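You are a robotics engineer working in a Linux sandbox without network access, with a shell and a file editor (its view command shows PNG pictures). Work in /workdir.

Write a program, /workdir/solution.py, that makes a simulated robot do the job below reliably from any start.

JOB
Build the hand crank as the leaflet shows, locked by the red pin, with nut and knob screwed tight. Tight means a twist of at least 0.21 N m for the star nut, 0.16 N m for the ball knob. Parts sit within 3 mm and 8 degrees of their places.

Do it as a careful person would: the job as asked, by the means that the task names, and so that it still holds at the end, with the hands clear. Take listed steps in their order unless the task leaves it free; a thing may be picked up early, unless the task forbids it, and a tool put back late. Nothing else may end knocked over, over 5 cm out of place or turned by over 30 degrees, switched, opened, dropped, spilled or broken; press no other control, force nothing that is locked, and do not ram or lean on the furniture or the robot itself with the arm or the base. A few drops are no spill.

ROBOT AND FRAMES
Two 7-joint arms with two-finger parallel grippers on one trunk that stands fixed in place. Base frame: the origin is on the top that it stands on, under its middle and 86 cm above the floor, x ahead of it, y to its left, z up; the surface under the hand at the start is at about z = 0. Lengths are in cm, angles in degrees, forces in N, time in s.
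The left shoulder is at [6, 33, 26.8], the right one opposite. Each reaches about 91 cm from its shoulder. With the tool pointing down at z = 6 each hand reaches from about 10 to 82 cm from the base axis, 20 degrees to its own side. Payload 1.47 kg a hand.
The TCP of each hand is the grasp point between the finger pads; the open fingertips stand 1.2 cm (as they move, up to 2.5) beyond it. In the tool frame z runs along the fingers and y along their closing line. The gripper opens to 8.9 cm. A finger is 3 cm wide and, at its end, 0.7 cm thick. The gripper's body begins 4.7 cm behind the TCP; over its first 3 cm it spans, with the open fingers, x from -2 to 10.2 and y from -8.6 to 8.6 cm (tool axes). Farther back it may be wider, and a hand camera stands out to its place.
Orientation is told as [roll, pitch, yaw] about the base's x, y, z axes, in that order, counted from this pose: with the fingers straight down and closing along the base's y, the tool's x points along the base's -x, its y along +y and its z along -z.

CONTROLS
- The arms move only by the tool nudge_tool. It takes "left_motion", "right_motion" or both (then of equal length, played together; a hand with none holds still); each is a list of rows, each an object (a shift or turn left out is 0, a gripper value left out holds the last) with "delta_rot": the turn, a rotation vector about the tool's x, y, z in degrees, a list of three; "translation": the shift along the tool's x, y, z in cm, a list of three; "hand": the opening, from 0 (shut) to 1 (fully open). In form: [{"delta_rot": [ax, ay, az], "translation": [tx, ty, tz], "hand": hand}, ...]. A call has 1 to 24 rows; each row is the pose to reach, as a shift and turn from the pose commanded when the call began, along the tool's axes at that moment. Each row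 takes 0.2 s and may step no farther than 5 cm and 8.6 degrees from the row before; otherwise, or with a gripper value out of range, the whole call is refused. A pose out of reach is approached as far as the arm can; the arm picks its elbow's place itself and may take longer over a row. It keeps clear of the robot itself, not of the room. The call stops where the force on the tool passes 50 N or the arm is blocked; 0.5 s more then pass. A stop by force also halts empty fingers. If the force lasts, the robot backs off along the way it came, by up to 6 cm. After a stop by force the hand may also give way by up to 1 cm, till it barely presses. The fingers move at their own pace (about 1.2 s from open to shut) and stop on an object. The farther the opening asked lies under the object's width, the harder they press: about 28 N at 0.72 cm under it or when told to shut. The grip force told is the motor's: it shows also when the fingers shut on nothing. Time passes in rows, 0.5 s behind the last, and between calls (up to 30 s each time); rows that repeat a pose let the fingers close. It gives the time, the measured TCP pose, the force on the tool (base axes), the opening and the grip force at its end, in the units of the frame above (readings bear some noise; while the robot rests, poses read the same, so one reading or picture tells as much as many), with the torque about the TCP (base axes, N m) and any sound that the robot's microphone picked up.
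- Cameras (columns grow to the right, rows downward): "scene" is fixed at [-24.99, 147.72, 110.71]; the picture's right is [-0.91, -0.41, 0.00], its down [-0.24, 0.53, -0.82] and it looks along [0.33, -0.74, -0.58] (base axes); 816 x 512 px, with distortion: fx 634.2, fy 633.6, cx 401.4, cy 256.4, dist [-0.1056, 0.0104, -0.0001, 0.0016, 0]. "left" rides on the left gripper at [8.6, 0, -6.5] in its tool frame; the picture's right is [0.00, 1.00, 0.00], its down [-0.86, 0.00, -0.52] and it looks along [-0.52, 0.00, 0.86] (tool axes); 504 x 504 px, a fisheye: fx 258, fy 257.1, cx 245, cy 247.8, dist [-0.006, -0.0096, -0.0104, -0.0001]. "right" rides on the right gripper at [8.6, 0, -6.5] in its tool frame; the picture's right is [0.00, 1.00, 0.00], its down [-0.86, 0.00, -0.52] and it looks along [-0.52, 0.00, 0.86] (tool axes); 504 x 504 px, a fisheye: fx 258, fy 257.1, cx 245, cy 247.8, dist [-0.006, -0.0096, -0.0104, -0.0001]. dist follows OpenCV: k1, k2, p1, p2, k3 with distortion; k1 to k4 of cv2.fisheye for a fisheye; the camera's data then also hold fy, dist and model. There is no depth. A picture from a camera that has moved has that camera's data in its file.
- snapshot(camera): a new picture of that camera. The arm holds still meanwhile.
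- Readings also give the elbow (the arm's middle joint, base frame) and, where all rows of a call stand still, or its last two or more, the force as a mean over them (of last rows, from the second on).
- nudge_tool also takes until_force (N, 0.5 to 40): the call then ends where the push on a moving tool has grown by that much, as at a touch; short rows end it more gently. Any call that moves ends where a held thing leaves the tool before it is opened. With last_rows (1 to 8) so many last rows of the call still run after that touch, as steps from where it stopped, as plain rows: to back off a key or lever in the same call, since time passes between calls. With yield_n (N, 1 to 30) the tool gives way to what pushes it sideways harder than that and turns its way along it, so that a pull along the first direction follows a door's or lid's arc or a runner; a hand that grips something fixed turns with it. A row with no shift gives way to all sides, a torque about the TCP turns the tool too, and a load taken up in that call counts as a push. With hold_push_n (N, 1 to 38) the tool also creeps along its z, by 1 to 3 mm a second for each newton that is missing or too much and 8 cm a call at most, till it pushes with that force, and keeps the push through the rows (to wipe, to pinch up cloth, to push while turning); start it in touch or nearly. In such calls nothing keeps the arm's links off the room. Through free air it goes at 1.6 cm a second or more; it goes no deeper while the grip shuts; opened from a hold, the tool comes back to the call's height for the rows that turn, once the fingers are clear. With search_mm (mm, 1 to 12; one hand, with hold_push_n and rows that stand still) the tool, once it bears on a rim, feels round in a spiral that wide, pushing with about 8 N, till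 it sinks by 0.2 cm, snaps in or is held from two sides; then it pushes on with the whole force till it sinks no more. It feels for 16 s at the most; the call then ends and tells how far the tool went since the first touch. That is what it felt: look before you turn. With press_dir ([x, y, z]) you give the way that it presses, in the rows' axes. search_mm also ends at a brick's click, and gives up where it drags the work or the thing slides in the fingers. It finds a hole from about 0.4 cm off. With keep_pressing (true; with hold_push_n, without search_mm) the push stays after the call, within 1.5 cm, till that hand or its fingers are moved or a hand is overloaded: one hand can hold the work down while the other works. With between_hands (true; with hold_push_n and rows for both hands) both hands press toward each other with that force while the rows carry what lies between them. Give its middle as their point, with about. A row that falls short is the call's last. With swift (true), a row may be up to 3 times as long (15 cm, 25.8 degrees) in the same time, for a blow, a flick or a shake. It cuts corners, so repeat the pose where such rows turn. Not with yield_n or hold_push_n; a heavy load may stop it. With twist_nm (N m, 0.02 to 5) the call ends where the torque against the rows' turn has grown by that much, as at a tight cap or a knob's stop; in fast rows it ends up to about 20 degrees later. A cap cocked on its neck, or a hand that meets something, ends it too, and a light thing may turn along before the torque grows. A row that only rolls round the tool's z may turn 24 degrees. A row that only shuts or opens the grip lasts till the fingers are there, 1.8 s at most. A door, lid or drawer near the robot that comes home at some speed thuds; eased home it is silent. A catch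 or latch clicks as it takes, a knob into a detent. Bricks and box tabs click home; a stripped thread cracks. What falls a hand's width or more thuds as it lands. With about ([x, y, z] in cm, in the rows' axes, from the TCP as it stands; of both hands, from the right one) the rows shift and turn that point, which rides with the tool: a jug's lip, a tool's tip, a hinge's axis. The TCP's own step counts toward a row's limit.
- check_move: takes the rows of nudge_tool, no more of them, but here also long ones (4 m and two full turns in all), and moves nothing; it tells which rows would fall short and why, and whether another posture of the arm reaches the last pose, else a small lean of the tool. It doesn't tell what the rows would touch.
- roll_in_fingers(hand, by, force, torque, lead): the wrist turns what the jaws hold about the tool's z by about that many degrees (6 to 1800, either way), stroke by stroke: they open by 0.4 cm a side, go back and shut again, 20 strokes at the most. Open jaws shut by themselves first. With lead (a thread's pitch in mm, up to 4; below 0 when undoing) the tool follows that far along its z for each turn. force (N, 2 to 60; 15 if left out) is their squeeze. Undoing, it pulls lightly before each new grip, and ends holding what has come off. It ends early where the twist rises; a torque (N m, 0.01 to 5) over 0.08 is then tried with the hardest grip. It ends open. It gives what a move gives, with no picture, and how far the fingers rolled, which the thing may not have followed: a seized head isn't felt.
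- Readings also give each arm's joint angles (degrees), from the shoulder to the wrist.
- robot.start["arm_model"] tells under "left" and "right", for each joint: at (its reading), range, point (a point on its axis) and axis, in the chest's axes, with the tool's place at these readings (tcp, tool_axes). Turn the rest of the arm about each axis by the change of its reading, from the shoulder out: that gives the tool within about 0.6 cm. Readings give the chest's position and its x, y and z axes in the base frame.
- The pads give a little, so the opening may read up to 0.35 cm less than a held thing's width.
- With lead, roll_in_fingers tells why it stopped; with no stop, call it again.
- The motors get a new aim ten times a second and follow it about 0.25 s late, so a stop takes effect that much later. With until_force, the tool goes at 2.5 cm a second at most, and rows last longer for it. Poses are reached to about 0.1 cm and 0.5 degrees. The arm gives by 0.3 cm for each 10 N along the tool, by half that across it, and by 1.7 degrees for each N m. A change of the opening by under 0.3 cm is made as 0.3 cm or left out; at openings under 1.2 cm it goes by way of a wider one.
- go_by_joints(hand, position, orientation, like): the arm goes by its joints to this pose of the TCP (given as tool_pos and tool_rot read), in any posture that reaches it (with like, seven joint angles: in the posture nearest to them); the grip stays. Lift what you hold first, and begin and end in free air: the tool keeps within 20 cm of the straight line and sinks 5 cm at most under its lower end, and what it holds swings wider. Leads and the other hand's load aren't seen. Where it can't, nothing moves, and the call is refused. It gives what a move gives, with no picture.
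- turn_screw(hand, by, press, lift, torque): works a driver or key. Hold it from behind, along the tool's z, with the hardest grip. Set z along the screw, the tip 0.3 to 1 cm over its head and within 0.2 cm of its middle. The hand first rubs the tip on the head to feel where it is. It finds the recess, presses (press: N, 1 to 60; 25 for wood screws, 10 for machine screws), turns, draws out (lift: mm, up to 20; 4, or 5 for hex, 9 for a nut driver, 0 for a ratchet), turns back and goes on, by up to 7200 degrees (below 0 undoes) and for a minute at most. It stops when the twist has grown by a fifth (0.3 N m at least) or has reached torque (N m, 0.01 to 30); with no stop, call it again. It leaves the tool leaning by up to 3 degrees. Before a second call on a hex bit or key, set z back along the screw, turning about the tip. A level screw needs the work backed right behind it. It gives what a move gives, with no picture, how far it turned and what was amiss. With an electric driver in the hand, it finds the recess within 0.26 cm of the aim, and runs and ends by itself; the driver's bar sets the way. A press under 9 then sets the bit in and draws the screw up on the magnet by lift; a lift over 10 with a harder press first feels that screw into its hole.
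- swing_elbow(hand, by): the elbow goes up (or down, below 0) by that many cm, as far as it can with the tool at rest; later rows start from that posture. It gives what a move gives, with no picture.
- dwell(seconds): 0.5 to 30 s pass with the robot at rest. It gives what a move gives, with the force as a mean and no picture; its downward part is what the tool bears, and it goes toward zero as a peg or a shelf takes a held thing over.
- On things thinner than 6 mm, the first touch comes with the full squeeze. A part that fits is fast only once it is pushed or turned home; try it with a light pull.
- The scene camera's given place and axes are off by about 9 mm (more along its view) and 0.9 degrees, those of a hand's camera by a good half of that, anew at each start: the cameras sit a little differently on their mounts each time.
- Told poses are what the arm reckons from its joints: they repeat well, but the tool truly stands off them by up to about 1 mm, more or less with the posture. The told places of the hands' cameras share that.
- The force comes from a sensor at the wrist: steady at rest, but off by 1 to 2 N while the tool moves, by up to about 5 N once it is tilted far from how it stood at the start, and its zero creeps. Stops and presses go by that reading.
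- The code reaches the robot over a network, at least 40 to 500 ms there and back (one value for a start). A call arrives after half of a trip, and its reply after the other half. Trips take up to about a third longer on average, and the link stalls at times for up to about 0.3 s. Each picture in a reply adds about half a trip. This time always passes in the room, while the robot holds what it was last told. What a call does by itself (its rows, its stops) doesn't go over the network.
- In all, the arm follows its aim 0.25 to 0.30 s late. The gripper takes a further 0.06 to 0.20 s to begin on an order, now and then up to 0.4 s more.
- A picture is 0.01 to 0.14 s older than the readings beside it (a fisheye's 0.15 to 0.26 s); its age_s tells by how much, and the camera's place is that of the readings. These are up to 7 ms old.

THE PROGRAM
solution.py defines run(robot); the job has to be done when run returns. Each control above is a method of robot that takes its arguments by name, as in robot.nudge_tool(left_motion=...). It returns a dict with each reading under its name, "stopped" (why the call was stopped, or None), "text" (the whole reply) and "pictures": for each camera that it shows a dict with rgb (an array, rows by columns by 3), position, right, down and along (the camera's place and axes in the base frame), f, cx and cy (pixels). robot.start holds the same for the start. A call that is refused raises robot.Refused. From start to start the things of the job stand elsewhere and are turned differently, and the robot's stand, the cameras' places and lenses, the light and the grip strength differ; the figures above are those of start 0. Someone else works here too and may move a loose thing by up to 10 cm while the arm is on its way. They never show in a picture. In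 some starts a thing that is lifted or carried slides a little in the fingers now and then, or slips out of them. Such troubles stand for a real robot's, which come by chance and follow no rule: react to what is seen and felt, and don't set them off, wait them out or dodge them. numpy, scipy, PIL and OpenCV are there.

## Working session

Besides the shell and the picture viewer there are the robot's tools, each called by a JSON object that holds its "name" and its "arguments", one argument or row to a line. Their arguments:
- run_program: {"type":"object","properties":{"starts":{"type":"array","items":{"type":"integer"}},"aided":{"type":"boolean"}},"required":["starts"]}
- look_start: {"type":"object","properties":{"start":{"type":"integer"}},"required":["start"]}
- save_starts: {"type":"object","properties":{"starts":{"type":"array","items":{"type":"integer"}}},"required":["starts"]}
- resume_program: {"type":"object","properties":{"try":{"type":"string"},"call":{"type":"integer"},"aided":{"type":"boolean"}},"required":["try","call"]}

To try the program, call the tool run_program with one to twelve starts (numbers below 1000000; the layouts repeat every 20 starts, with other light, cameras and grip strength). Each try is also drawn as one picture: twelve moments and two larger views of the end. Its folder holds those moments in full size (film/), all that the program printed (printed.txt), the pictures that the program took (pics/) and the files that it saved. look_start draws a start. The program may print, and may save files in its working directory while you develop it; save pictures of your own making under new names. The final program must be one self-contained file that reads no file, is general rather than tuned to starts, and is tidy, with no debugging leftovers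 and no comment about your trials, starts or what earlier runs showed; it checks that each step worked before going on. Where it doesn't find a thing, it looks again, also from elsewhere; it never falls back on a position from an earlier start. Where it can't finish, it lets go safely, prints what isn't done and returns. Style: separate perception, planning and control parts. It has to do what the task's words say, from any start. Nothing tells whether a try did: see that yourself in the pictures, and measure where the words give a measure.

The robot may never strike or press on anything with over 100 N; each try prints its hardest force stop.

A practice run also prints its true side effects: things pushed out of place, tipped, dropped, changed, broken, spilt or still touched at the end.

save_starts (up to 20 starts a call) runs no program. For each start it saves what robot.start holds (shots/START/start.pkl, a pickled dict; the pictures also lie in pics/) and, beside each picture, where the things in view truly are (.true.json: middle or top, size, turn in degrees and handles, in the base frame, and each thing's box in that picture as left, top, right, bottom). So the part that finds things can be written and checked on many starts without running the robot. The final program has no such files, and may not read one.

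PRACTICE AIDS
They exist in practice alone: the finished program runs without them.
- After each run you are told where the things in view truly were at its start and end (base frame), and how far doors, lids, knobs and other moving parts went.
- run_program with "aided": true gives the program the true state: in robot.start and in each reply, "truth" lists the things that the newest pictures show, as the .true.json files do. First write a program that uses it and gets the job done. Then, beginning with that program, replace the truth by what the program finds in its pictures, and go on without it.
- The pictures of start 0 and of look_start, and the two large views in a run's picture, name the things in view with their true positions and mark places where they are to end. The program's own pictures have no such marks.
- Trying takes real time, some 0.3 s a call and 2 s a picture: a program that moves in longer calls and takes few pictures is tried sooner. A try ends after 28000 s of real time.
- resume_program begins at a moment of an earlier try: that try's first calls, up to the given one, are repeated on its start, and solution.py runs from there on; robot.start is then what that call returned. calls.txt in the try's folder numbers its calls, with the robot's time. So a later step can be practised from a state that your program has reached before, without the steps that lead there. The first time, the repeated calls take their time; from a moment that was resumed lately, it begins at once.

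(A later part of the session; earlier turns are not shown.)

View /workdir/dev/ends.png

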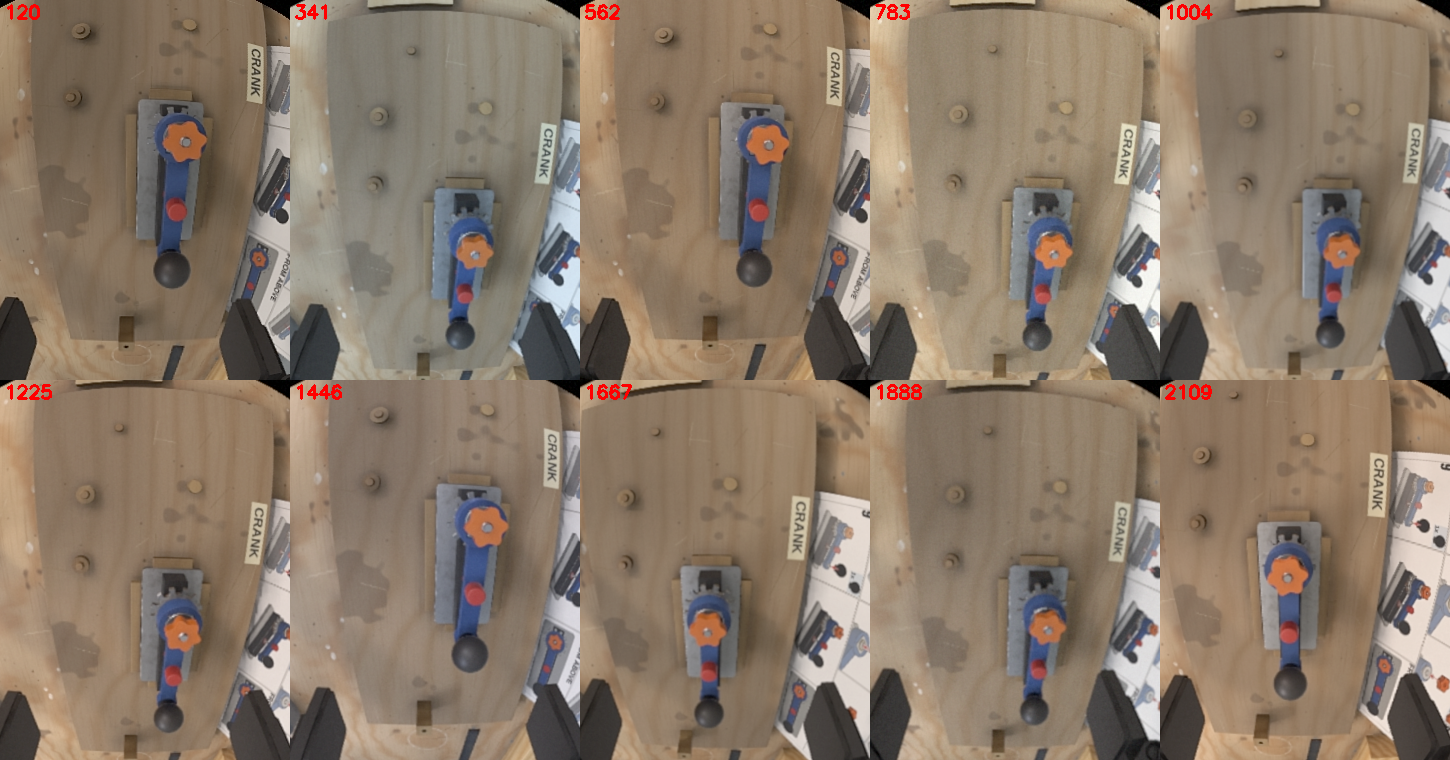

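View /workdir/runs/057_start2109/film.png

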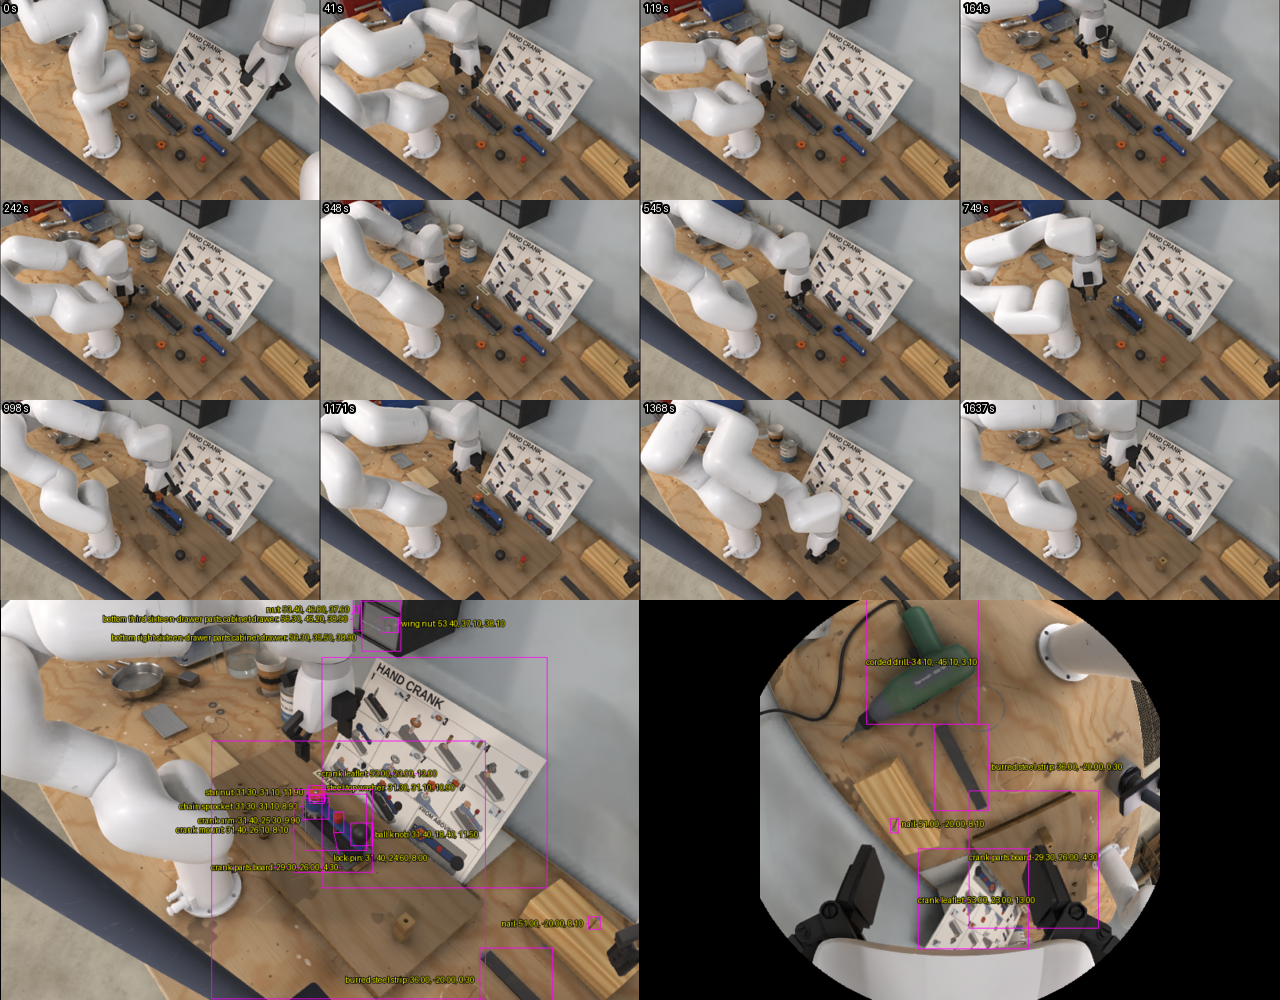

